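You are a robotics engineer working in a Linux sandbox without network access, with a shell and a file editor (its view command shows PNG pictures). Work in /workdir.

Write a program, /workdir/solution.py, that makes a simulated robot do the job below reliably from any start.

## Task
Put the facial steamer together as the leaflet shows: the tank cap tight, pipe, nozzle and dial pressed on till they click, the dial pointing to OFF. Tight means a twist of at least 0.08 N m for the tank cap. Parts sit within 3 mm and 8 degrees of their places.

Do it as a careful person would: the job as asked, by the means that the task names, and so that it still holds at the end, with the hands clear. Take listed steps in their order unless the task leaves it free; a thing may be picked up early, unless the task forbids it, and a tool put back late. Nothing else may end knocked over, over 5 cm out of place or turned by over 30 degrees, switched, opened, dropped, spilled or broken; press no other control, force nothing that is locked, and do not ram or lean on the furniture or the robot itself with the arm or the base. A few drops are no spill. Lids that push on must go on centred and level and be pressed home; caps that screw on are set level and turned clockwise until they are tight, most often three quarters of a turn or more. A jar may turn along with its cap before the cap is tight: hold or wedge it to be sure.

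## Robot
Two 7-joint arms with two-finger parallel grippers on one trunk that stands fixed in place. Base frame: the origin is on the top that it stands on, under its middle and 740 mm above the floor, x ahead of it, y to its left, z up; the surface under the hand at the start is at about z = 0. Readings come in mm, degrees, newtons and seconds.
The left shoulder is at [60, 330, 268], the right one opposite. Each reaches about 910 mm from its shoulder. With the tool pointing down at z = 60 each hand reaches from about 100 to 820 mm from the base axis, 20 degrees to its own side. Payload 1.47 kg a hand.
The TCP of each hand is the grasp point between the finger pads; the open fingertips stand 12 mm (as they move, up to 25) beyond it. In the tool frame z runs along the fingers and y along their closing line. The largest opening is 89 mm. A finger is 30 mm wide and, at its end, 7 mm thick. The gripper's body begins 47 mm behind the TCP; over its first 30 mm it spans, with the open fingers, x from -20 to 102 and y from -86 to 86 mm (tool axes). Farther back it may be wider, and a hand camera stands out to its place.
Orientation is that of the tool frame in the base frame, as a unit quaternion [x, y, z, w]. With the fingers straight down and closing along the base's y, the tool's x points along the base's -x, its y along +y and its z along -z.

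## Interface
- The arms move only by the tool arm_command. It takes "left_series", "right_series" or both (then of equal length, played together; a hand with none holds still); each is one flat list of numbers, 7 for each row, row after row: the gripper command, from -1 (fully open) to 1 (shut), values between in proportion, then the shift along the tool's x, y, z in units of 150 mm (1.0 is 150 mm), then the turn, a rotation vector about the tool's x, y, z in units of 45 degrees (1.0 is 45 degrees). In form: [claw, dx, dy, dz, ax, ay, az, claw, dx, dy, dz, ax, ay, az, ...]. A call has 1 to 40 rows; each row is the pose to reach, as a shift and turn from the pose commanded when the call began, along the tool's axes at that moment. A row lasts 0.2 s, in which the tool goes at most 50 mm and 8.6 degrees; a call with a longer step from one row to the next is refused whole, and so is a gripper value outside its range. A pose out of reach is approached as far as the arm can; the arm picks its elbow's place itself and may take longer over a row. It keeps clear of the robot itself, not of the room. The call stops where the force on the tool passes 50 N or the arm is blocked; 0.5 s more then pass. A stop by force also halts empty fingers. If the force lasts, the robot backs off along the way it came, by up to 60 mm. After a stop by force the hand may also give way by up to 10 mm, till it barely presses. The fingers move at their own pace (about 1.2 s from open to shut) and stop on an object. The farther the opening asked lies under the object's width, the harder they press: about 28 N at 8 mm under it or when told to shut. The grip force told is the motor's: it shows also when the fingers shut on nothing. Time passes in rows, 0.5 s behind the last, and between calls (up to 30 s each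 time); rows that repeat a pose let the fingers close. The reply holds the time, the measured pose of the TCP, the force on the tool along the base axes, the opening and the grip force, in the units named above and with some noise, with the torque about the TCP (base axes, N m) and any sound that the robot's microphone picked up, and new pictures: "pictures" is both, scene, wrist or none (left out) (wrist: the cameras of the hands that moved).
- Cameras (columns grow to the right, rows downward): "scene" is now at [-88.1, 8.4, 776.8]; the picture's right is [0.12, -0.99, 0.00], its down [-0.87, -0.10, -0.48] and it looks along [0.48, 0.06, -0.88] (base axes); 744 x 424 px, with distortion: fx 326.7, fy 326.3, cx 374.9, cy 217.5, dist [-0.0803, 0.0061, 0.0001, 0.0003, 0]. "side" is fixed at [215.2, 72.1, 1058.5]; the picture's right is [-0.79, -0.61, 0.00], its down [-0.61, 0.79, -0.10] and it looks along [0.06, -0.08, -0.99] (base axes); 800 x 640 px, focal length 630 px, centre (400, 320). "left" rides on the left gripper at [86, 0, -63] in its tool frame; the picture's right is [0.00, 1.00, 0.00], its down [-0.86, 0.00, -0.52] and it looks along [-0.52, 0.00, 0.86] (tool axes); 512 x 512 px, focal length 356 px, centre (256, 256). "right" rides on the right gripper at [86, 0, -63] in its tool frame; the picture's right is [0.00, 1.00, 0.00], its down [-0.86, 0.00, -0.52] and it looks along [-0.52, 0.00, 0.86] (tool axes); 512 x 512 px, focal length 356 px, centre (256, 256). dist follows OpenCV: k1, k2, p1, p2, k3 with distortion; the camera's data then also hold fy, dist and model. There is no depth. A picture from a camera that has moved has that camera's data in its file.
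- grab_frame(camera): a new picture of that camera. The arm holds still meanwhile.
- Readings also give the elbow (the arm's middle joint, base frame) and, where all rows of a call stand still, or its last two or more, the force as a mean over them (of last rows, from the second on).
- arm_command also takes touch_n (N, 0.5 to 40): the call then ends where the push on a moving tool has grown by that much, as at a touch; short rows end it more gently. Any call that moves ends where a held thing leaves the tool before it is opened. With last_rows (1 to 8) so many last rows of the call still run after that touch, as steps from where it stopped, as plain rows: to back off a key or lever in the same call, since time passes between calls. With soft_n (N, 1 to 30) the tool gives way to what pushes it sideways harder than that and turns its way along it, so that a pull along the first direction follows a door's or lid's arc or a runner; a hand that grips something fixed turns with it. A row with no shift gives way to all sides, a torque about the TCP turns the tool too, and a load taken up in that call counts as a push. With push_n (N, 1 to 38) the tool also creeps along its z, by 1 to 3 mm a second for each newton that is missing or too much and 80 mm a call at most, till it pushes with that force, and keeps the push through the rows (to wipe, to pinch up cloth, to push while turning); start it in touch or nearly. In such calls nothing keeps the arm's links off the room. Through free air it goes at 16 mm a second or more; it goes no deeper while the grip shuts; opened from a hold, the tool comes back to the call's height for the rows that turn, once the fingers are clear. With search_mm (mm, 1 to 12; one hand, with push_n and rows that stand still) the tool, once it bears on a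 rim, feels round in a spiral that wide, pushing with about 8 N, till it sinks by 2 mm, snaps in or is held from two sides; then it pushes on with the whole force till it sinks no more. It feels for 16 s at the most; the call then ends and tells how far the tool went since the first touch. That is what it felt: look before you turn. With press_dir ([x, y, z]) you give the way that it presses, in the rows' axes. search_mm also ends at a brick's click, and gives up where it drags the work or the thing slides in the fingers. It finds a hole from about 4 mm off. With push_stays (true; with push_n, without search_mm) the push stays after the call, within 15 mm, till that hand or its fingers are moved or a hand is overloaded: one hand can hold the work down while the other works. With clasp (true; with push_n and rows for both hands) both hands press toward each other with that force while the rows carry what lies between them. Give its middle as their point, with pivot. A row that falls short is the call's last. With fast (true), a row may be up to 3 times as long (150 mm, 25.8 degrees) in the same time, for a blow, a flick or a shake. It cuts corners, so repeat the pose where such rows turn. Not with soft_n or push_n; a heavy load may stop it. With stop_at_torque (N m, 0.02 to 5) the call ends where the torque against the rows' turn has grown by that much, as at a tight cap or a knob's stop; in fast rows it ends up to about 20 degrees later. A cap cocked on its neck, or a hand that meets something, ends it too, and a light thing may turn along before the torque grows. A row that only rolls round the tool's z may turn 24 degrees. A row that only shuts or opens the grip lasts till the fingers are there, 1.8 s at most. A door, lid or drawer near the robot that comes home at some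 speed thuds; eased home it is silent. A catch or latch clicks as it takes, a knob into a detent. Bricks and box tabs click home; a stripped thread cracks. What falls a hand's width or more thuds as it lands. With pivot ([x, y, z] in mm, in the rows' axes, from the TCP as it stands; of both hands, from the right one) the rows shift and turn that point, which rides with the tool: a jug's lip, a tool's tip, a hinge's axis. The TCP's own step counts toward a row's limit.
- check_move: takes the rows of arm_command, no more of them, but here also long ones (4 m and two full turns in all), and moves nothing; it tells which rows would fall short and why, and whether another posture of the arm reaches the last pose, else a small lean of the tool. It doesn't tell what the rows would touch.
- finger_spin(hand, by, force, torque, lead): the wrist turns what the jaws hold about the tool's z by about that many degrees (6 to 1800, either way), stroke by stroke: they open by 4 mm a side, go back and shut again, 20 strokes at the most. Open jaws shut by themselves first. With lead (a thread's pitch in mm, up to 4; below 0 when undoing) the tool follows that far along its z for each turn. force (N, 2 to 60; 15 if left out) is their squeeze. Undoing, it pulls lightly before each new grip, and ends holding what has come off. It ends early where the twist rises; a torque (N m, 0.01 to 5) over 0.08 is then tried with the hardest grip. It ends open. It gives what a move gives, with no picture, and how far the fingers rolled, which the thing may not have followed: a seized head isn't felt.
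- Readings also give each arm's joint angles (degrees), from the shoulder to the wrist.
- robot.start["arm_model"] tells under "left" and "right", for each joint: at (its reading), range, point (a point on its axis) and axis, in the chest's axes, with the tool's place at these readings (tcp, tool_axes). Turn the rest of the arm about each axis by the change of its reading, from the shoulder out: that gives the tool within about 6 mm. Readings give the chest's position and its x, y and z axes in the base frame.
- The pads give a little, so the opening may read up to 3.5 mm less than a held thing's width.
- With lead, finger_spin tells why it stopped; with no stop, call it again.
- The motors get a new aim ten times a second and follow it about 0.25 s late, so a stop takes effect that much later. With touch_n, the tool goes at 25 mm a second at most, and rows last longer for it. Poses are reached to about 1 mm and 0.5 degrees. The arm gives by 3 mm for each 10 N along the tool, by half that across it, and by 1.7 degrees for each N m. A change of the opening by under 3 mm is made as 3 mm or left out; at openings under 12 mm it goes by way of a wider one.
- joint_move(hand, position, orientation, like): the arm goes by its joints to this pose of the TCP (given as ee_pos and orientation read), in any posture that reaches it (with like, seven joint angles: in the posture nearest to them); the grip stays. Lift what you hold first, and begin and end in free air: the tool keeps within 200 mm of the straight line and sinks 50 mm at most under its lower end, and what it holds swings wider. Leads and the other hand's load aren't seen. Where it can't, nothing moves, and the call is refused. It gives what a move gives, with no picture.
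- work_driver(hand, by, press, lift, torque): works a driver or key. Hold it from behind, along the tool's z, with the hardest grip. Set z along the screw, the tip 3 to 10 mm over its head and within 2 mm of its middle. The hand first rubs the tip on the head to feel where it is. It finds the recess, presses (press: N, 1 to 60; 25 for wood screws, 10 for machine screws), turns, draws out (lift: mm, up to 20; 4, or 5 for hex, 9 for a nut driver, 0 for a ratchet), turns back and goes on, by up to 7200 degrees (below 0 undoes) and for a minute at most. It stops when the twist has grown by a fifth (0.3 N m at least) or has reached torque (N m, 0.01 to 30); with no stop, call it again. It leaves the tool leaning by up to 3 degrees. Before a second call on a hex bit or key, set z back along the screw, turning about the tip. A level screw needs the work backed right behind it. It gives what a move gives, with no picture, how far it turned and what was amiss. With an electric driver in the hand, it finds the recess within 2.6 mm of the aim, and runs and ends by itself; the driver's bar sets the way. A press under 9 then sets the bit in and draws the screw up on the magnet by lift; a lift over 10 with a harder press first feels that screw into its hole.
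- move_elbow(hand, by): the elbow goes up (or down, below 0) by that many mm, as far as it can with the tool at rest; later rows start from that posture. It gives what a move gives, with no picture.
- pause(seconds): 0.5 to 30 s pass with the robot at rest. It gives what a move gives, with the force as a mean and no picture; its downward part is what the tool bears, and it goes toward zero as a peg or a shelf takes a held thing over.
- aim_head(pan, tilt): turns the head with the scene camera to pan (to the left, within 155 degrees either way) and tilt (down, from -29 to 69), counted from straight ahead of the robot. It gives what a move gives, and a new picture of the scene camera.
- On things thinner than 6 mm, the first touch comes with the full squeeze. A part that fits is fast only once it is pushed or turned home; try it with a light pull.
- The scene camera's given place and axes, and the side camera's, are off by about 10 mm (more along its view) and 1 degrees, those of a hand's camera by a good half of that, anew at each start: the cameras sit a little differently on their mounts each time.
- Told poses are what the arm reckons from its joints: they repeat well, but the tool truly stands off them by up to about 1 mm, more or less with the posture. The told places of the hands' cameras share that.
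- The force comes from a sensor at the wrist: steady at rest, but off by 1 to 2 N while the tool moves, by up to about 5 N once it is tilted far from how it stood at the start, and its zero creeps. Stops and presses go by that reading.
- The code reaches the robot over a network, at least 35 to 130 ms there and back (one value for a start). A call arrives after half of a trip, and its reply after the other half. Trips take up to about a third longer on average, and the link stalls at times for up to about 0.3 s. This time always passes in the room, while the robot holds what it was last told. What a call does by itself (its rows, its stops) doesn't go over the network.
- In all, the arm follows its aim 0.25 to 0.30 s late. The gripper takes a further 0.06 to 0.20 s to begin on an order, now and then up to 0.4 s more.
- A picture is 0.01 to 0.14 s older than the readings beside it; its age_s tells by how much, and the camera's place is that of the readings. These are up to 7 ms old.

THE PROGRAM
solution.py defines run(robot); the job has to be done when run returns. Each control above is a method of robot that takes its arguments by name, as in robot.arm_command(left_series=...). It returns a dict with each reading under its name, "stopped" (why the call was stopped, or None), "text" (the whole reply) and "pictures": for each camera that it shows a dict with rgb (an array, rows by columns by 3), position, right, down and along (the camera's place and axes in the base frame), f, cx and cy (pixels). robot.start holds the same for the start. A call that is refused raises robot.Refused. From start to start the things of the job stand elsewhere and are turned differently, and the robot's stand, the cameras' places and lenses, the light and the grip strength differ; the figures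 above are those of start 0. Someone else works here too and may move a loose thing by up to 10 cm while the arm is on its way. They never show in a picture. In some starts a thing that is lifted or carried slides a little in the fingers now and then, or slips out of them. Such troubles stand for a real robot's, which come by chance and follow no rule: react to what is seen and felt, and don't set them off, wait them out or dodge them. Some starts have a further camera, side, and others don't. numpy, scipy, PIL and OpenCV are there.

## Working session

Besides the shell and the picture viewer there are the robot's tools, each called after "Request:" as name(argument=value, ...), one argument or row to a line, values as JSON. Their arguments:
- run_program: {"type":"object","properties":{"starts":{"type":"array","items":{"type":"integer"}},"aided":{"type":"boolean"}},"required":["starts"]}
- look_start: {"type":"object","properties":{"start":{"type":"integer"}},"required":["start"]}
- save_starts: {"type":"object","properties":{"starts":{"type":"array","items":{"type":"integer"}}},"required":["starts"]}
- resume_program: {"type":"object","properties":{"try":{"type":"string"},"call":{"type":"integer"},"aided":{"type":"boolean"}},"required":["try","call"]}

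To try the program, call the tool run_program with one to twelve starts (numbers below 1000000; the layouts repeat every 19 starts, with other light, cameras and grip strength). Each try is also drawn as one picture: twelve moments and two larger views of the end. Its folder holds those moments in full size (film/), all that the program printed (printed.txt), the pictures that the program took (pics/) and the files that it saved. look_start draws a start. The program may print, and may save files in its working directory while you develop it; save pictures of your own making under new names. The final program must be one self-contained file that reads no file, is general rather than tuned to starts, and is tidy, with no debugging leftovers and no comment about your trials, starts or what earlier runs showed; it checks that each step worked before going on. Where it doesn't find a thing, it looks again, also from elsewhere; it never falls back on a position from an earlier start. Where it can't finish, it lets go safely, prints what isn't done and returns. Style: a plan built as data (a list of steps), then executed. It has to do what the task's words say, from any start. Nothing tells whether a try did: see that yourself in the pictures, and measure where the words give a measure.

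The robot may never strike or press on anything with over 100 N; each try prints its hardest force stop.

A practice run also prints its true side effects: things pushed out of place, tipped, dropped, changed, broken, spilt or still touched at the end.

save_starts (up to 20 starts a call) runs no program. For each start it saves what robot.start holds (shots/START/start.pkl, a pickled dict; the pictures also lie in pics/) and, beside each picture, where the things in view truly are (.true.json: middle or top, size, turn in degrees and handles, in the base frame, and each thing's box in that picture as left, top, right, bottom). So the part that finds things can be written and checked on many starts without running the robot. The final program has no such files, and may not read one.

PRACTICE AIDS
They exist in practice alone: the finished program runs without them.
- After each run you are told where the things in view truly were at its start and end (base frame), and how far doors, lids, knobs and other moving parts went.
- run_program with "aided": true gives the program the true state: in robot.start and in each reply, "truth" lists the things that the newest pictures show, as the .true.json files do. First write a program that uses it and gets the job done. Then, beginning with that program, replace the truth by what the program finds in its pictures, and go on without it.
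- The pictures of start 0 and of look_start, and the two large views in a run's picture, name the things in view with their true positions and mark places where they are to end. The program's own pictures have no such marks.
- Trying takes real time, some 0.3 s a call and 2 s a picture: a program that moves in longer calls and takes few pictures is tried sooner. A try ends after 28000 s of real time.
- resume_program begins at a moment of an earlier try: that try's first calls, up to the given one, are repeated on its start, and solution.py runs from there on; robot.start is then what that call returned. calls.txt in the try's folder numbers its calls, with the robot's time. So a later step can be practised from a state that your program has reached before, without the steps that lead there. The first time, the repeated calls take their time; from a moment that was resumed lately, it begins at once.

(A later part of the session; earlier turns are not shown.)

```bash
cd /workdir; cat src/e_bench.py src/i_plan.py
```

```text
# ----------------------------------------------------------------------------
# The bench: what is known of the things on it, and how the hands get about
# ----------------------------------------------------------------------------

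LOOKOUT = 295.0         # the greatest height of the TCP
HEAD_POLE = ((10, 0, 0), (10, 0, 800), 60)
WORKSPACE = ((-500, -750, -1000), (380, 620, 1000))     # the hands stay in it; from where the body first stood
HAND_HULL = skin_of(HAND_BODY + fingers(40), 35.0)


class Bench:
    def __init__(self, robot):
        self.robot = robot
        self.hands = [Hand(robot, side) for side in ("left", "right")]
        self.hand = self.hands[0]   # the one at work; the other is parked
        self.body = None
        self.stood = None           # the body's pose before a hand moved it
        self.leaflet = None
        self.workspace = None
        self.trays = []
        self.loose = {}             # part: its pose in the base frame
        self.mounted = {}           # part: its pose in the body's frame
        self.home = set()           # the mounted parts that were felt to be home

    # What stands where

    def assembly(self, parts):
        """The model of these mounted parts, in the body's frame."""
        return [item for part in parts for item in placed(part.model, self.mounted[part])]

    def scene(self, *without):
        steamer = BODY.model + self.assembly(part for part in self.mounted if part not in without)
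        scene = placed(LEAFLET.model, self.leaflet) + ([] if BODY in without else placed(steamer, self.body))
        scene += [item for tray in self.trays for item in placed(TRAY_SOLIDS, tray)]
        return scene + [item for part, where in self.loose.items() if part not in without
                        for item in placed(part.model, where)]

    def top(self, parts):
        return max((self.mounted[part][2, 3] + part.height for part in parts), default=0.0)

    def grounded(self, spots):
        """The spots, each at the height of what is under it."""
        for tray in self.trays:
            spots[(np.abs(apply(inverse(tray), spots)[:, :2]) < (118, 88)).all(axis=1), 2] = TRAY_FLOOR
        spots[(np.abs(apply(inverse(self.body), spots)[:, :2]) < (85, 62)).all(axis=1), 2] = DECK
        return spots

    def missing(self):
        held = self.hand.load and self.hand.load.part
        return [part for part in PARTS if part not in (*self.loose, *self.mounted, held)]

    # Getting about

    def leeway(self, tool):
        """How far the hand at work would be from the rest of the robot, the leaflet and the workspace's bounds."""
        points = apply(tool, HAND_HULL)
        other = self.hands[self.hand is self.hands[0]]
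        limbs = [HEAD_POLE, (self.hand.base, self.hand.base + UP * SHOULDER_HEIGHT, 55)]
        limbs += [(start, end, radius + 30) for start, end, radius in other.limbs()]
        (board, where), = placed(LEAFLET.model, self.leaflet)
        return min(board.outside(apply(inverse(where), points)).min() - 35, -self.workspace.outside(points).max(),
                   *(distance(points, start, end) - radius for start, end, radius in limbs))

    def above(self, tool):
        """The pose over this one at which the hand and its load clear all parts."""
        clear = max(TRAY_FLOOR + PIPE.height, self.top(self.mounted) + 8) + 20 + self.hand.hang()
        return raised(tool, max(min(clear, LOOKOUT) - tool[2, 3], 0))

    def can_reach(self, goal):
        """Whether the hand at work gets to a pose by way of the heights."""
        hand = self.hand
        stops = self.above(hand.tool), self.above(goal), goal
        least = min(self.leeway(hand.tool) - 5, 0)
        return all(self.leeway(tool) > least for tool in hand.path(stops)) and hand.reaches(hand.path(stops, 4))

    def fly(self, goal):
        """Up, across, and no farther down than is clear of all parts."""
        self.hand.rise(self.above(self.hand.tool)[2, 3])
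        self.hand.move(self.above(goal))

    def park(self, hand):
        """Takes a hand high up and well to its side of the body, ahead of its own base."""
        aside = 0 if self.body is None else 400 + (self.body[1, 3] - hand.base[1]) * hand.outward
        angle = math.degrees(math.asin(np.clip(aside / 320, 0.05, 0.85)))
        spot = hand.from_polar(angle * hand.outward, 320, LOOKOUT)
        if not alike(spot, hand.tool, 30, 10):
            hand.move(raised(hand.tool, LOOKOUT - hand.tool[2, 3]), within=12)
            hand.opening = 40.0
            hand.move(spot)

    def hands_for(self, *points):
        """Sets each hand to work in turn that sees truly and is near enough to all points, the nearest first."""
        able = [self.hand] if self.hand.load else [hand for hand in self.hands if hand.calibrated]
        ways = {hand: np.array([span(point, hand.base) for point in points]) for hand in able}
        for hand in sorted(able, key=lambda hand: (ways[hand] ** 4).sum()):
            if ways[hand].max() < 620:
                yield self.use(hand)

    def use(self, hand):
        if hand is not self.hand:
            self.park(self.hand)
            self.hand = hand
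            hand.rest(0.5)
        return hand

    def overlook(self, point, height, wrist=0.0):
        """A view of a point, from as near this height and wrist angle as can be; None if no hand gets there."""
        for hand in self.hands_for(point):
            lengthened = hand_skin(FULL_OPENING) + (0, 0, hand.hang() - 10)
            approach, scene, options = Approach(self, lengthened, wrist), self.scene(), []
            for z, angle in product(np.arange(height, LOOKOUT + 1, 30), range(-160, 161, 20)):
                tool = hand.overlooking(point, z, angle)
                eye = apply(tool, CAMERA)
                hidden = cast(scene, eye, np.array([point - eye]))[0][0] < 0.85
                options.append(((z - height) / 25 + 8 * hidden + ((angle - wrist) / 50) ** 2, tool))
            goal = approach.cheapest(options)
            if goal is not None:
                hand.opening = hand.opening if hand.load else 70.0
                self.fly(goal)
                if hand.tool[2, 3] > goal[2, 3] + 5:
                    hand.lower(goal)
                return hand.look()
        return None


class Approach:
    """Rates poses of the hand at work among the things round it."""

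    def __init__(self, bench, skin, wrist=0.0, without=()):
        self.bench, self.hand, self.skin, self.wrist = bench, bench.hand, skin, wrist
        self.relief = Relief(bench.scene(*without))
        self.reached = {}

    def cost(self, tool):
        wrist, stretch = self.hand.wrist_angle(tool), self.hand.stretch(tool)
        if abs(wrist) > WRIST_LIMIT or not 100 < stretch < 640:
            return math.inf
        room = self.relief.room(apply(tool, self.skin))
        leeway = room and self.bench.leeway(tool)
        if leeway <= 0:
            return math.inf
        blind = self.relief.room(apply(tool, segment(CAMERA, np.array([40.0, 0, -15]), 4)[0])) < 10
        return (60 / room + 4 * blind + 0.2 * (180 - tilt_of(tool)) + ((wrist - self.wrist) / 80) ** 2
                + (max(50 - leeway, 0) / 25) ** 2 + (max(135 - stretch, 0) / 15) ** 2)

    def in_reach(self, tool):
        key = tuple(np.round(tool, 2).ravel())
        if key not in self.reached:
            self.reached[key] = self.bench.can_reach(tool)
        return self.reached[key]

    def cheapest(self, options, tries=30):
        """Of poses, each with a cost of its own, the one in reach that costs least in all; None if there is none."""
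        rated = [(own + self.cost(tool), tool) for own, tool in options]
        return next((tool for tool in ranked(rated, tries) if self.in_reach(tool)), None)


def ranked(options, count):
    """The cheapest of options that come each behind its cost."""
    return [option for cost, option in sorted(options, key=lambda item: item[0])[:count] if cost < math.inf]


# ----------------------------------------------------------------------------
# The plan
# ----------------------------------------------------------------------------

@dataclass(frozen=True)
class Step:
    aim: str
    part: Thing
    actions: tuple      # each is called with the bench and the part, and raises Trouble if it did not work


PLAN = [
    Step("find the body", BODY, (find_body,)),
    Step("find the parts", TRAY, (find_parts,)),
    Step("make room before the dial", BODY, (make_room,)),
    Step("put the filter in its seat", FILTER, (set_on, press_home)),
    Step("put the tank over the filter", TANK, (set_on, press_home)),
    Step("screw the cap tight", CAP, (set_on, screw_down, tighten, press_home)),
    Step("click the pipe into its socket", PIPE, (set_on, press_home)),
    Step("put the basket in the pipe", BASKET, (set_on, press_home)),
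    Step("put the wick in the basket", WICK, (set_on, press_home)),
    Step("click the nozzle onto the pipe", NOZZLE, (set_on, check_aim, press_home)),
    Step("click the dial on", DIAL, (set_on, check_aim, press_home)),
    Step("see that the dial points to OFF", DIAL, (check_aim,)),
    Step("take the hands away", BODY, (park_both,)),
]
ATTEMPTS = 5


def back_off(bench, _):
    """After trouble: takes the hand up, waits for anything that fell to come to rest, and puts its load down."""
    hand = bench.hand
    if hand.load and hand.load.part in bench.mounted:
        hand.let_go()
    hand.rise(bench.above(hand.tool)[2, 3])
    hand.rest(3)
    if hand.load:
        put_down(bench)


def let_go_safely(bench, _):
    """Lowers a load for which no place was found until it touches what is under it, and leaves it there."""
    if bench.hand.load:
        bench.hand.feel(bench.hand.tool[2, 3], force=3)
        bench.hand.let_go()


def attempt(bench, step):
    """Runs a step's actions in turn; tells whether they all worked."""
    try:
        for action in step.actions:
            action(bench, step.part)
    except (Trouble, bench.robot.Refused) as trouble:
        print(f"Trying to {step.aim}: {trouble}.")
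        return False
    return True


BACK_OFF = Step("back off", BODY, (back_off,))
GIVE_UP = Step("let go and stand clear", BODY, (let_go_safely, park_both))


def carry_out(bench, step):
    for _ in range(ATTEMPTS):
        if attempt(bench, step):
            return True
        if not attempt(bench, BACK_OFF):
            attempt(bench, BACK_OFF)
    return False


def run(robot):
    bench = Bench(robot)
    for number, step in enumerate(PLAN):
        if not carry_out(bench, step):
            attempt(bench, GIVE_UP)
            print("Not done: " + "; ".join(left.aim for left in PLAN[number:]) + ".")
            return
    print("The steamer is put together.")
```

```bash
cd /workdir; cat src/g_take.py
```

```text
# ----------------------------------------------------------------------------
# Making room at the body
# ----------------------------------------------------------------------------

BEFORE_DIAL = (0, -127, 0)      # where the wrist is when the dial goes on
CRAMPED = 180.0                 # the least way from there to an arm's base
SLIDE, SWIVEL = 42.0, 24.0      # so little that the body is still in its place
RIM_WIDTH = 63.0


def roomier(bench):
    """A free pose of the body, with the dial's side farther from the nearest arm; None if none is needed or free."""
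    stood = on_table(bench.body) if bench.stood is None else bench.stood
    base = min((hand.base for hand in bench.hands), key=lambda base: span(base, stood[:, 3]))
    if span(base, apply(stood, BEFORE_DIAL)) > CRAMPED:
        return None
    side, relief = np.sign(stood[1, 3] - base[1]), Relief(bench.scene(BODY))
    goals = [shifted(stood @ spun(-side * SWIVEL), SLIDE * heading(side * angle)) for angle in (20, 50, -10)]
    return next((goal for goal in goals if relief.room(apply(raised(goal, 2), BODY.skin)) > 4), None)


def make_room(bench, _):
    """Slides the body by the rim of its well if it stands too near an arm for the dial to be set on."""
    goal = roomier(bench)
    if goal is None:
        return
    hand = next(bench.hands_for(bench.body[:3, 3]))
    approach = Approach(bench, hand_skin(RIM_WIDTH + FINGER_ROOM))
    grips = [pose(WELL) @ touching(DECK + 4, yaw, 0, RIM_WIDTH, PAD_HALF_WIDTH) for yaw in range(0, 360, 15)]
    tool = approach.cheapest([(approach.cost(goal @ grip), bench.body @ grip) for grip in grips])
    if tool is None:
        return
    grip, hand.opening = inverse(bench.body) @ tool, RIM_WIDTH + FINGER_ROOM
    bench.fly(tool)
    if not see_body(bench, hand.look()):
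        raise Trouble("the body has been moved")
    hand.lower(on_table(bench.body) @ grip)
    bench.stood = on_table(bench.body) if bench.stood is None else bench.stood
    hand.set_opening(RIM_WIDTH - SQUEEZE)
    if abs(hand.width - RIM_WIDTH) < 4:
        hand.play(hand.route(hand.aim, goal @ grip), touch_n=15)
    bench.body = on_table(hand.tool @ inverse(grip))
    hand.let_go()
    hand.move(raised(hand.tool, 90))
    see_body(bench, hand.look())
    if not alike(bench.body, goal, 6, 4):
        raise Trouble("the body did not follow the hand")


# ----------------------------------------------------------------------------
# Picking a part up and putting it down
# ----------------------------------------------------------------------------

HEAVY = 1.3         # N; no part weighs as much, but the body does
PINCH_LEANS = (0, -15, 15, -30, 30, -37, 37, -45, 45, 53, 60)
TRAY_SPOTS = [(x, y, 0) for x in range(-80, 81, 40) for y in (-45, 0, 45)]


def seat_approach(bench, part):
    seat = SEATS[part]
    return Approach(bench, hand_skin(part.width + RELEASE), seat.wrist, (part, *seat.onto))


def seated(bench, part, grip):
    """The tool's poses with which a part in this grip is home, each behind its cost."""
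    home = bench.body @ SEATS[part].pose()
    if SEATS[part].aimed:
        return [(abs(spin), home @ spun(spin) @ grip) for spin in (0, -2, 2)]
    return [(0, home @ spun(spin) @ grip) for spin in part.yaws]


def seat_grips(bench, part):
    """The grips with which the hand at work has room to set a part on its seat, each behind its cost."""
    seat, setting, options = SEATS[part], seat_approach(bench, part), []
    home = bench.body @ seat.pose()
    for lean in seat.leans:
        grips = [gripping(part, yaw, lean) for yaw in part.yaws]
        costs = [max(setting.cost(home @ spun(spin) @ grip) for spin in ((-4, 4) if seat.aimed else (0,)))
                 for grip in grips]
        options += zip(costs if seat.aimed else [min(costs)] * len(grips), grips)
    return [(cost, grip) for cost, grip in options if cost < math.inf and fits(part, grip)]


def come_over(bench, part, grip, girth):
    """Brings the open hand close over a loose part; tells whether all round it stands where it was thought to."""
    hand = bench.hand
    hand.opening = girth + FINGER_ROOM
    bench.fly(bench.loose[part] @ grip)
    if track_round(bench, hand.look(), part):
        goal = bench.loose[part] @ grip
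        hand.lower(raised(goal, part.top(bench.loose[part]) + 18 - lowest_fingertip(goal, girth)))
        if track_round(bench, hand.look(), part):
            return True
    view = part in bench.loose and bench.overlook(bench.loose[part][:3, 3], 200)
    if view:
        track_round(bench, view, part)
    return False


def pick(bench, part, grip, girth, rest):
    """Takes a loose part and lifts it a little, unless things round it have moved; tells whether it did."""
    if not come_over(bench, part, grip, girth):
        return False
    hand, where = bench.hand, bench.loose.pop(part)
    unladen = hand.force[2]
    hand.lower(where @ grip)
    hand.set_opening(girth - SQUEEZE)
    if abs(hand.width - girth) > 3:
        hand.let_go()
        raise Trouble(f"the fingers did not close on the {part.name}")
    held = inverse(hand.tool) @ where
    held[1, 3] -= apply(held, part.middle)[1]   # the jaws have centred it
    hand.load, hand.clicked, level = Load(part, held, hand.width, rest), False, hand.aim
    in_seat = span(where[:, 3], apply(bench.body, SEATS[part].spot)) < 5
    if hand.feel(-15, force=10, shift=5) or (in_seat and unladen - hand.weigh() > HEAVY):
        hand.move(level)
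        hand.let_go()
        if in_seat:
            bench.mounted[part] = inverse(bench.body) @ where
        raise Trouble(f"the {part.name} sticks fast")
    return True


def landing(bench, part, grip, girth, rest):
    """The tool's pose with which a part in this grip rests on a free spot; None if there is none in reach.

    A standing part is best left so that it can be taken as its seat needs; a lying one, across the arm.
    """
    here = bench.loose.get(part, bench.hand.tool)[:3, 3] * LEVEL
    obstacles = skin_of(bench.scene(part), 12.0)
    obstacles = obstacles[obstacles[:, 2] > TRAY_FLOOR + 3]
    lifted = apply(inverse(rest @ grip) @ raised(rest, 3), part.skin)
    putting = Approach(bench, np.vstack([hand_skin(girth + RELEASE), lifted]), 90 if lies(rest) else 0, [part])
    taking = Approach(bench, hand_skin(girth + FINGER_ROOM), without=[part])
    places = []
    for spot in bench.grounded(np.vstack([here, *(apply(tray, TRAY_SPOTS) for tray in bench.trays)])):
        clearance = (np.linalg.norm((obstacles - spot) * LEVEL, axis=1) - 0.3 * obstacles[:, 2]).min()
        places += [(400 / (max(clearance, 0) + 10) + span(spot, here) / 80 + putting.cost(where @ grip), where)
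                   for where in (upright(*spot, yaw) @ rest for yaw in range(0, 360, 30))]
    needed = ranked(seat_grips(bench, part), 12) if stands(rest) and SEATS[part].aimed else []
    needed = [other for other in needed if bench.can_reach(bench.body @ SEATS[part].pose() @ other)]
    for later in (needed, [grip]):
        options = [(cost + taking.cost(where @ other), (where, other))
                   for cost, where in places if cost < math.inf for other in later]
        for where, other in ranked(options, 30):
            if putting.in_reach(where @ grip) and taking.in_reach(where @ other):
                return where @ grip
    return None


def put_down(bench):
    """Sets the load down on a free spot, by touch, and looks how it rests there."""
    hand, load = bench.hand, bench.hand.load
    goal = landing(bench, load.part, inverse(load.pose), load.width, load.rest)
    if goal is None:
        raise Trouble(f"there is no room to put the {load.part.name} down")
    bench.fly(goal)
    hand.lower(raised(goal, 20))
    hand.feel(24, force=2.5)
    hand.let_go()
    hand.move(hand.tool @ pose((0, 0, -20)))
    bench.loose[load.part] = goal @ load.pose
    if not study(bench, load.part, [goal @ load.pose]):
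        del bench.loose[load.part]


def pinches(part, where, goal):
    """Grips across a part as it rests, each with its cost and the rest in which it puts the part down at goal tilt."""
    tilt, up = tilt_of(where), where[2, :3]
    for sign, lean, height, clearance in product((1, -1), PINCH_LEANS, np.linspace(*part.flank, 5), (2, 12)):
        before, after = part.resting(sign * tilt), part.resting(sign * goal)
        grip = pose(UP * height) @ tipped(180 + lean - sign * tilt) @ pose((0, 0, 8 - fingertip(part.width)))
        grip = off_floor(off_floor(grip, part.width, before, clearance), part.width, after, 2)
        if (min(PINCH_LEANS) <= lean + sign * (goal - tilt) <= max(PINCH_LEANS)
                and apply(after @ grip, hand_skin(part.width + FINGER_ROOM))[:, 2].min() > 1):
            for yaw in [bearing(-sign * up)] if lies(where) else range(0, 360, 30):
                length = purchase(part, spun(yaw) @ grip)
                if length >= 4 and fits(part, spun(yaw) @ grip):
                    yield 30 / length + abs(height / part.height - 0.5), spun(yaw) @ grip, after @ spun(-yaw)


def end_pinches(part, where):
    """Grips from above on the ends of a lying part, in the same form."""
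    rest = part.resting(tilt_of(where), 180 - bearing(where[2, :3]))
    for yaw in (90, 270):
        yield 0, inverse(rest) @ upright(0, 0, fingertip(part.height) + 2, yaw) @ POINTING_DOWN, rest


def rearrange(bench, part):
    """Puts a loose part down anew: a quarter turn nearer to upright if that can be done, or else at a handier place."""
    where = bench.loose[part]
    ways = [(part.width, pinches(part, where, tilt_of(where)))]
    if not stands(where):
        ways.insert(0, (part.width, pinches(part, where, 0 if lies(where) else part.falls[0][0])))
    if lies(where) and part.height < 40:
        ways.append((part.height, end_pinches(part, where)))
    for girth, grips in ways:
        grips = list(grips)
        for _ in bench.hands_for(where[:3, 3]):
            taking = Approach(bench, hand_skin(girth + FINGER_ROOM), without=[part])
            options = [(own + taking.cost(where @ grip), (grip, rest)) for own, grip, rest in grips]
            for grip, rest in ranked(options, 40):
                if taking.in_reach(where @ grip) and landing(bench, part, grip, girth, rest) is not None:
                    if pick(bench, part, grip, girth, rest):
                        put_down(bench)
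                    return
    del bench.loose[part]
    raise Trouble(f"no hand can take the {part.name}")


def choose_grip(bench, part):
    """A grip with which a hand can both take a standing part and set it on its seat; None if there is none."""
    where, home = bench.loose[part], bench.body @ SEATS[part].pose()
    for _ in bench.hands_for(where[:3, 3], home[:3, 3], home[:3, 3]):
        taking = Approach(bench, hand_skin(part.width + FINGER_ROOM), without=[part])
        setting = seat_approach(bench, part)
        options = [(cost + taking.cost(where @ grip), grip) for cost, grip in seat_grips(bench, part)]
        for grip in ranked(options, 80):
            if setting.cheapest(seated(bench, part, grip)) is not None and taking.in_reach(where @ grip):
                return grip
    return None


def take(bench, part):
    """Takes a part in a grip with which it can be set on; finds it, stands it up or moves it first if need be."""
    for _ in range(8):
        if bench.hand.load:
            return
        if part not in bench.loose:
            hunt(bench, part)
        grip = choose_grip(bench, part) if stands(bench.loose[part]) else None
        if grip is None:
            rearrange(bench, part)
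        elif pick(bench, part, grip, part.width, ORIGIN):
            return
    raise Trouble(f"the {part.name} cannot be taken as it is needed")
```

```bash
cd /workdir; cat src/h_mount.py
```

```text
# ----------------------------------------------------------------------------
# Setting a part on and pressing it home
# ----------------------------------------------------------------------------

HOVER = 14.0
FEEL_RADII = (0, 0.4, 0.7, 0.9, 1.1, 1.3, 1.5, 1.7, 1.9)
PRESSES = (6, 13, 20, 26, 32, 38)
AIM_TOLERANCE = 8.0


def see_held(bench, view):
    """Brings the pose of the part in the fingers up to date: it may have slid down between the pads."""
    hand, scene = bench.hand, bench.scene()
    part, where = hand.load.part, hand.carried()
    slides = np.arange(0, 15, 0.75)
    support = [Match(view, part.model, raised(where, -slide), scene, 2.0).support() for slide in slides]
    if max(support) > max(SURE, max(support[:3]) + 0.1):
        where = raised(where, -slides[np.argmax(support)])
    marked = read_mark(view, where) if part is DIAL else None
    hand.load.pose = inverse(hand.tool) @ (where if marked is None else marked)


def see_seat(bench, view, part):
    """The pose of a part's seat, moved to where the parts that it goes on are seen."""
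    seat = SEATS[part]
    if seat.onto:
        found = refine([view], bench.assembly(seat.onto), bench.body, bench.scene(), (1, 1, 0, 0, 0, 0), 3)
        if best([found], SURE, 0.3) and gap(found.pose, bench.body) < 3:
            return found.pose @ seat.pose()
    return bench.body @ seat.pose()


def bring(bench, part):
    """Carries the held part to a little over its seat, in line with it."""
    hand, seat = bench.hand, SEATS[part]
    hover = max(seat.mouth, bench.top(seat.onto)) - seat.foot + HOVER
    for _ in range(4):
        goal = seat_approach(bench, part).cheapest(seated(bench, part, inverse(hand.load.pose)))
        if goal is None:
            raise Trouble(f"the hand cannot set the {part.name} on its seat")
        spin = inverse(bench.body @ seat.pose()) @ goal @ hand.load.pose
        bench.fly(goal)
        if see_body(bench, hand.look()):
            hand.lower(raised(bench.body @ seat.pose() @ spin @ inverse(hand.load.pose), hover))
            view = hand.look()
            see_held(bench, view)
            if see_body(bench, view):
                hand.move(raised(see_seat(bench, view, part) @ spin @ inverse(hand.load.pose), hover - 5), within=1)
                return
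    raise Trouble("the body does not stay where it is")


def foot_height(hand):
    return hand.carried()[2, 3]


def insert(bench, part):
    """Lowers the held part into its seat; where it meets the rim, it is lifted and tried a little to the side."""
    hand, seat, start = bench.hand, SEATS[part], bench.hand.aim
    for k, radius in enumerate(FEEL_RADII):
        if radius:
            hand.move(shifted(start, heading(137.5 * k) * radius + UP * (hand.tool[2, 3] + 3 - start[2, 3])))
        hand.feel(foot_height(hand) - seat.foot + 2, force=3)
        line = hand.tool
        hand.push(6, line)
        if foot_height(hand) < seat.mouth - 0.5:
            hand.push(seat.push, line)
        if foot_height(hand) < seat.mouth - 1.2:
            return
    raise Trouble(f"the {part.name} does not enter its seat")


def leave(bench, part):
    """Lets go of a part on its seat, and lifts the fingers over its top."""
    hand, seat = bench.hand, SEATS[part]
    bench.mounted[part] = seat.pose(max(foot_height(hand), seat.foot))
    hand.let_go()
    hand.move(raised(hand.tool, part.height - part.grip + 18))


def set_on(bench, part):
    """Takes a part and leaves it on its seat, unless it stands there already."""
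    if part not in bench.mounted:
        take(bench, part)
        bring(bench, part)
        insert(bench, part)
        if part is CAP:
            turn_stroke(bench)
        leave(bench, part)


def see_aim(bench, part):
    """How far a mounted part is turned from the way that the body points; None if no view shows it."""
    for wrist in (bench.hand.wrist_angle(bench.hand.tool), 0, 90, -90):
        top = apply(bench.body @ bench.mounted[part], UP * part.height)
        view = bench.overlook(top, min(top[2] + 80, LOOKOUT), wrist)
        if view and see_body(bench, view):
            found = best([refine([view], part.model, bench.body @ bench.mounted[part], bench.scene(),
                                 (1, 1, 1, 3, 3, 15 if part.period else 0))], SURE, 0.6)
            where = found and (read_mark(view, found.pose) if part is DIAL else found.pose)
            if where is not None:
                return wrap(bearing(where[:, 0]) - bearing(bench.body[:, 0]))
    return None


def check_aim(bench, part):
    """Looks whether a mounted part points the right way. One that does not and is not yet fast is loose again."""
    fast = part in bench.home or bench.hand.clicked
    off = see_aim(bench, part)
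    if off is None and not fast:
        del bench.mounted[part]
        raise Trouble(f"the {part.name} is not to be seen on its seat")
    if off is not None and abs(off) > (AIM_TOLERANCE if fast else 0.6 * AIM_TOLERANCE):
        if not fast:
            bench.loose[part] = bench.body @ bench.mounted.pop(part) @ spun(off)
        raise Trouble(f"the {part.name} is turned {abs(off):.0f} degrees from where it should point")


def press_home(bench, part):
    """Feels with the fingertips how high a mounted part stands, and presses it down until it is home."""
    hand, seat = bench.hand, SEATS[part]
    see_body(bench, hand.look())
    tools = [bench.body @ raised(bench.mounted[part], 2) @ pressing(part, yaw, lean)
             for yaw in range(0, 360, 15) for lean in LEANS]
    line = Approach(bench, hand_skin(part.hollow), hand.wrist_angle(hand.tool)).cheapest(
        [(angle_between(tool, hand.tool) / 40, tool) for tool in tools])
    if line is None:
        raise Trouble(f"the hand cannot press on the {part.name}")
    level = line[2, 3] - 2 - (bench.mounted[part][2, 3] - seat.foot)
    hand.opening = part.hollow
    if gap(line, hand.tool) > 25 or angle_between(line, hand.tool) > 12:
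        bench.fly(line)
    hand.set_opening(part.hollow)
    hand.lower(raised(line, 8), within=1)
    if not hand.feel(hand.aim[2, 3] - level + 4):
        del bench.mounted[part]
        raise Trouble(f"the {part.name} is not on its seat")
    for force in PRESSES:
        hand.push(force, line)
        proud = hand.tool[2, 3] - level
        if proud < 1.5 and (hand.clicked or not seat.clicks):
            bench.mounted[part] = seat.pose()
            bench.home.add(part)
            hand.move(raised(hand.tool, 20))
            return
    bench.mounted[part] = seat.pose(seat.foot + max(proud, 0))
    if part is not CAP and not hand.clicked:
        bench.loose[part] = bench.body @ bench.mounted.pop(part)
    raise Trouble(f"the {part.name} does not go home")


# ----------------------------------------------------------------------------
# The tank's cap
# ----------------------------------------------------------------------------

PITCH = 3.0
SCREW_PUSH = 8.0
WEDGE_MOMENT = 0.6  # N m; tips the tank against its well so that it cannot turn along
TIGHT = 0.16        # N m; twice what is asked, as the wrist's reading is noisy


def twist_clockwise(hand, angle, step=20.0):
    count = math.ceil(angle / step)
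    poses = [hand.aim @ spun(angle * (k + 1) / count) for k in range(count)]
    hand.play(poses + poses[-1:] * 2, push_n=SCREW_PUSH)


def turn_stroke(bench):
    """Turns the held cap as far as the wrist goes; tells whether it went down its thread all the way."""
    hand = bench.hand
    angle, before = max(hand.wrist_angle(hand.tool) + STROKE, 20), hand.tool[2, 3]
    while angle > 40 and not (bench.leeway(hand.aim @ spun(angle)) > 0
                              and hand.reaches([hand.aim @ spun(angle * k / 6) for k in range(1, 7)])):
        angle -= 20
    twist_clockwise(hand, angle)
    return before - hand.tool[2, 3] > 0.6 * PITCH * angle / 360


def regrip_cap(bench, wrist):
    """Takes the mounted cap anew, with the wrist turned back; returns the force and torque read before it pushes."""
    hand = bench.hand
    see_body(bench, hand.look())
    cap = bench.body @ bench.mounted[CAP]
    approach = Approach(bench, hand_skin(CAP.width + FINGER_ROOM), wrist, (CAP, TANK))
    goal = approach.cheapest([(0, cap @ gripping(CAP, yaw, 0)) for yaw in CAP.yaws])
    if goal is None:
        raise Trouble("the hand cannot take the cap")
    hand.opening = CAP.width + FINGER_ROOM
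    if gap(goal, hand.tool) > 25:
        bench.fly(goal)
    hand.lower(goal, within=1)
    hand.set_opening(CAP.width - SQUEEZE)
    if abs(hand.width - CAP.width) > 3:
        hand.let_go()
        del bench.mounted[CAP]
        raise Trouble("the cap is not on the tank")
    hand.load = Load(CAP, inverse(hand.tool) @ cap, hand.width, ORIGIN)
    zero = hand.force, hand.torque
    hand.push(SCREW_PUSH)
    return zero


def screw_down(bench, _):
    """Turns the cap, stroke by stroke, until it sinks no more."""
    for _ in range(6):
        regrip_cap(bench, STROKE)
        sank = turn_stroke(bench)
        leave(bench, CAP)
        if not sank:
            return


def tighten(bench, _):
    """Wedges the tank in its well by tipping it, and turns the cap until the twist is enough."""
    hand = bench.hand
    force, torque = regrip_cap(bench, 90)
    foot = apply(bench.body, SEATS[TANK].pose()[:3, 3])
    axis = heading(bearing(bench.body[:3, 3] - foot) + 90)

    def wedged(angle):
        return pose(foot, axis * angle) @ pose(-foot) @ hand.aim

    def moment():
        return -(hand.torque - torque + np.cross(hand.tool[:3, 3] - foot, hand.force - force) / 1000) @ axis

    tip = 0
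    while tip < 10 and moment() < WEDGE_MOMENT:
        hand.play([wedged(1)] * 4, push_n=SCREW_PUSH)
        tip += 1
    twist = turned = 0
    while twist < TIGHT and turned < 170:
        angle = 9 if twist < 0.09 else 4
        twist_clockwise(hand, angle, 5)
        twist, turned = -(hand.torque - torque) @ hand.tool[:3, 2], turned + angle
    hand.play([wedged(-tip * (k + 1) / 4) for k in range(4)])
    leave(bench, CAP)
    if twist < TIGHT:
        raise Trouble("the cap is not yet tight")
```

```bash
cd /workdir; cat src/f_find.py
```

```text
# ----------------------------------------------------------------------------
# Finding the body, and setting the cameras true by it
# ----------------------------------------------------------------------------

ASTRAY = 130.0                          # how far from its last place a thing is looked for first
CLEAR, SURE, LIKELY = 0.75, 0.6, 0.48   # the support that needs no second look, that finds, and that confirms a thing
HEAD_AIMS = ((0, 63), (0, 63), (-30, 63), (30, 63), (0, 45))
WORK_AREA = (280, -60)
CALIBRATION_VIEWS = (  # the TCP's height, the wrist's angle, and how far to the side of the body the camera looks
    (175, -80, 35), (175, 80, -35), (130, 0, 45), (130, 0, -45))


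def best(sightings, support, shown=0.55):
    """The sighting with the most evidence, of those with enough support that show enough of the thing."""
    return max((s for s in sightings if s.support >= support and s.shown >= shown),
               key=lambda s: s.evidence, default=None)


def on_table(where):
    return upright(*where[:2, 3], 0, bearing(where[:, 0]))


def scan_body(bench, view, reach, sweep, lifts=(0,), slack=(8, 8, 1, 0, 0, 5)):
    """The body within reach and sweep of its last pose; where the camera is not yet true it may seem lifted."""
    thing = Thing("assembly", BODY.model + bench.assembly(bench.mounted), 60, BODY.height)
    rests = [rest for lift in lifts for rest in turns(upright(0, 0, lift, bearing(bench.body[:, 0])), sweep, 3, 72)]
    guesses = scan(view, thing, rests, patch(bench.body[:3, 3], reach, BODY.grain), BODY.grain)
    return best([refine([view], thing.model, guess, [], slack, 6) for guess in guesses], SURE, 0.4)


def see_body(bench, view):
    """Brings the body's pose up to date; tells whether the hand can go on as planned."""
    last = on_table(bench.body)
    found = refine([view], BODY.model + bench.assembly(bench.mounted), last, [], (2, 2, 0.2, 0, 0, 2), 6)
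    if found.shown < 0.15:
        return True
    found = best([found], LIKELY, 0) or scan_body(bench, view, 20, 20)
    if found is None:
        refind_body(bench)
        return False
    bench.body = found.pose
    return alike(last, found.pose, 4, 4)


def refind_body(bench):
    for height, wrist in ((230, 0), (LOOKOUT, 0), (LOOKOUT, 80), (LOOKOUT, -80)):
        view = bench.overlook(bench.body[:3, 3] + UP * DECK, height, wrist)
        found = view and scan_body(bench, view, ASTRAY + 20, 120)
        if found:
            bench.body = found.pose
            return
    raise Trouble("the body is not to be seen")


def shot_of_body(bench, height, wrist, aside, reach, sweep):
    """One of the shots that solve_mount takes; None if the hand does not get there or does not see the body."""
    hand = bench.hand
    goals = [hand.overlooking(bench.body[:3, 3] + UP * DECK, height + rise, wrist) @ pose((0, aside, 0))
             for rise in (0, 40) if height + rise <= LOOKOUT]
    goal = next((goal for goal in goals if bench.leeway(goal) > 0 and hand.reaches(hand.path([goal], 4))), None)
    if goal is None:
        return None
    hand.opening = FULL_OPENING
    hand.move(goal)
    view = hand.look()
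    found = scan_body(bench, view, reach, sweep, (-12, 0, 12), (10, 10, 10, 1, 1, 5))
    if found is None:
        return None
    bench.body = on_table(found.pose)
    hand.white = hand.white * colour_cast(view, found.pose)
    return view, hand.wrist, found.pose


def colour_cast(view, body):
    """The colour that the body's white deck has in a view."""
    colour = np.linalg.solve(CHANNELS, view.colour(apply(body, patch((0, 0), 60, 5) + UP * DECK)))
    return colour / colour.mean()


def calibrate(bench, hand):
    """Finds how a hand's camera sits on its wrist, from views of the body all round."""
    bench.use(hand)
    for wrist in (0, 0, 60, -60):
        hand.rise(LOOKOUT)
        shots = [shot_of_body(bench, LOOKOUT, wrist, 0, ASTRAY + 20, 90)]
        if shots[0]:
            shots += [shot_of_body(bench, *view, 30, 16) for view in CALIBRATION_VIEWS]
        shots = [shot for shot in shots if shot]
        if len(shots) >= 4:
            mount, body, support = solve_mount(shots, hand.mount)
            if support > SURE:
                hand.mount, hand.calibrated, bench.body = mount, True, body
                return


def head_view(bench, pan, tilt):
    picture = bench.robot.aim_head(pan=pan, tilt=tilt)["pictures"]["scene"]
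    return View(picture, told_camera(picture))


def find_leaflet(bench):
    """The pose of the leaflet behind the body; if it is not to be seen, as near a one as leaves room to work."""
    behind = bench.body[:3, 3] + (280, 0, 0)
    for tilt in (55, 45):
        view = head_view(bench, bearing(behind), tilt)
        guesses = scan(view, LEAFLET, turns(spun(-90), 70, LEAFLET.grain, 250), patch(behind, 220, 8), LEAFLET.grain)
        found = best([refine([view], LEAFLET.model, guess, [], (20, 20, 0, 0, 0, 10), 6) for guess in guesses], LIKELY)
        if found:
            return found.pose
    return upright(*behind - (60, 0, 0), -90)


def body_guesses(bench):
    """Poses at which the head camera makes out the body, the likeliest of each picture first."""
    spots = patch(WORK_AREA, 420, 5)
    spots = spots[np.abs(spots[:, 0] - WORK_AREA[0]) < 200]
    for pan, tilt in HEAD_AIMS:
        view = head_view(bench, pan, tilt)
        sightings = [refine([view], BODY.model, guess, [], (20, 20, 10, 0, 0, 10))
                     for guess in scan(view, BODY, turns(ORIGIN, 360, 9, 110), spots, 5)]
        yield from ranked([(-s.support, on_table(s.pose)) for s in sightings if s.support > LIKELY], 2)
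        park_both(bench)


def park_both(bench, _=None):
    for hand in bench.hands:
        bench.park(hand)


def find_body(bench, _):
    """Finds the body, and sets the camera of each hand that is near enough to work on it."""
    for guess in body_guesses(bench):
        bench.body, bench.workspace = guess, Box(*guess[:3, 3] + WORKSPACE)
        park_both(bench)
        bench.leaflet = find_leaflet(bench)
        near = [hand for hand in bench.hands if span(guess[:, 3], hand.base) < 510]
        for hand in near:
            calibrate(bench, hand)
        if any(hand.calibrated for hand in near):
            return
    raise Trouble("the body is not to be seen")


# ----------------------------------------------------------------------------
# Finding the loose things
# ----------------------------------------------------------------------------

CROSS = np.array([(0, 0, 0), (3, 0, 0), (-3, 0, 0), (0, 3, 0), (0, -3, 0)])


def scan_tray(bench, view, centre):
    guesses = scan(view, TRAY, turns(ORIGIN, TRAY.period, TRAY.grain, 110), patch(centre, 200, TRAY.grain), TRAY.grain)
    found = best([refine([view], TRAY.model, guess, placed(BODY.model, bench.body), (20, 20, 0, 0, 0, 10), 6)
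                  for guess in guesses if gap(guess, bench.body) > 120], LIKELY)
    if found:
        bench.trays = [tray for tray in bench.trays if gap(tray, found.pose) > 150] + [found.pose]
    return found


def fit_part(bench, views, part, guess):
    """The part's pose near a guess; it has no support where the colour is wrong or another part stands."""
    slack = (5, 5, 3, 6, 6, 15) if lies(guess) else (5, 5, 2 * (len(views) > 1), 0, 0, 20 if part.period else 0)
    found = refine(views, part.model, guess, bench.scene(), slack)
    middle = apply(found.pose, part.middle)
    taken = any(span(middle, apply(where, other.middle)) < 0.7 * (part.radius + other.radius)
                for other, where in bench.loose.items() if other is not part)
    if taken or not any(view.tinted(middle + CROSS, part.tints) for view in views):
        found.support = 0.0
    return found


def scan_part(bench, view, part, centre, reach, falls=()):
    """Sightings of a part within reach of a point, upright or fallen in one of these ways."""
    guesses = []
    for tilt, roll in ((0, 0), *falls):
        rest = part.resting(tilt, roll)
        step = part.grain * (1.4 if lies(rest) else 1)
        spots = bench.grounded(patch(centre, reach, step))
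        middles = spots + apply(rest, part.middle)
        open_to_view = cast(placed(LEAFLET.model, bench.leaflet), view.eye, middles - view.eye)[0] > 1
        spots = spots[open_to_view & view.tinted(middles[:, None] + CROSS, part.tints)]
        rests = turns(rest, 360, step, part.height / 2) if lies(rest) else turns(rest, part.period, step, 24)
        guesses += scan(view, part, rests, spots, step)
    return [fit_part(bench, [view], part, guess) for guess in guesses]


def study(bench, part, guesses):
    """Tries guesses at one place, and their reverses, against views from three sides; tells whether one holds."""
    middle, height = apply(guesses[0], part.middle), max(part.top(guesses[0]) + 60, 150)
    views = [view for wrist in (-80, 0, 80) if (view := bench.overlook(middle, height, wrist))]
    guesses = guesses + [guess @ pose(2 * part.middle, (180, 0, 0)) for guess in guesses]
    found = views and best([fit_part(bench, views, part, guess) for guess in guesses], LIKELY)
    if found:
        note(bench, views[-1], part, fit_part(bench, views, part, found.pose).pose)
    return bool(found)


def note(bench, view, part, where):
    """Records a loose part's pose. The dial keeps the yaw that it had until its mark is read anew."""
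    if part is DIAL and stands(where):
        where = upright(*where[:3, 3], bearing(bench.loose.get(DIAL, where)[:, 0]))
        marked = read_mark(view, where)
        where = where if marked is None else marked
    bench.loose[part] = where


def track(bench, view, part):
    """Brings a loose part's pose up to date; tells whether it is found, or is out of the view's sight."""
    last = bench.loose[part]
    there = fit_part(bench, [view], part, last)
    if there.shown < 0.5 or (not stands(last) and there.support > LIKELY):
        return True
    found = (best([there], SURE, 0) or best(scan_part(bench, view, part, last[:3, 3], ASTRAY), SURE)
             or best([there], LIKELY, 0))
    if found:
        note(bench, view, part, found.pose)
    return found is not None


def track_round(bench, view, part):
    """Tracks a part and its neighbours; tells whether all stand where they stood. Forgets the part if it is gone."""
    known = {other: where for other, where in bench.loose.items() if gap(where, bench.loose[part]) < 200}
    if part not in [other for other in PARTS if other in known and track(bench, view, other)]:
        del bench.loose[part]
        return False
    stayed = all(alike(where, bench.loose[other], 5, 12 if other is part else 360) for other, where in known.items())
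    if not stayed:
        scan_tray(bench, view, bench.loose[part][:3, 3])
    return stayed


def find_parts(bench, _):
    """Looks for a tray on either side of the body and for the parts in them, and then for any part still missing."""
    places = [bench.body[:3, 3] * LEVEL + (0, side * 290, 0) for side in (bench.hand.outward, -bench.hand.outward)]
    for wrist, place in product((0, 80, -80), places):
        view = bench.overlook(place, LOOKOUT, wrist) if bench.missing() else None
        tray = view and scan_tray(bench, view, place)
        view = tray and bench.overlook(tray.pose[:3, 3], 220, wrist)
        for part in bench.missing() if view else ():
            neutral = part.tints <= {"white", "dark"}
            found = best(scan_part(bench, view, part, tray.pose[:3, 3], 140), CLEAR if neutral else SURE)
            if found:
                note(bench, view, part, found.pose)
    for part in bench.missing():
        hunt(bench, part)


def hunt(bench, part):
    """Looks all over the table for a part that may have fallen, first under the hand."""
    seat, here, tried = SEATS[part], bench.hand.tool[:3, 3] * LEVEL, []
    grid = [bench.body[:3, 3] * LEVEL + (x, y, 0) for x in (-80, 120) for y in range(-460, 461, 230)]
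    for wrist, point in product((0, 90, -90), [here] + sorted(grid, key=lambda point: span(point, here))):
        view = bench.overlook(point, LOOKOUT, wrist)
        if view is None:
            continue
        sightings = scan_part(bench, view, part, point, 220, part.falls)
        sightings += [fit_part(bench, [view], part, bench.body @ seat.pose(foot))
                      for foot in np.arange(seat.foot, seat.mouth + 1, 4.0)]
        guesses = ranked([(-s.support, s.pose) for s in sightings if s.support > LIKELY and s.shown > 0.4], 6)
        middles = [apply(guess, part.middle) for guess in guesses]
        for middle in middles:
            if all(span(middle, other) > 20 for other in tried):
                tried.append(middle)
                if study(bench, part, list(compress(guesses, [span(middle, other) < 30 for other in middles]))):
                    return
    raise Trouble(f"the {part.name} is not to be seen")
```

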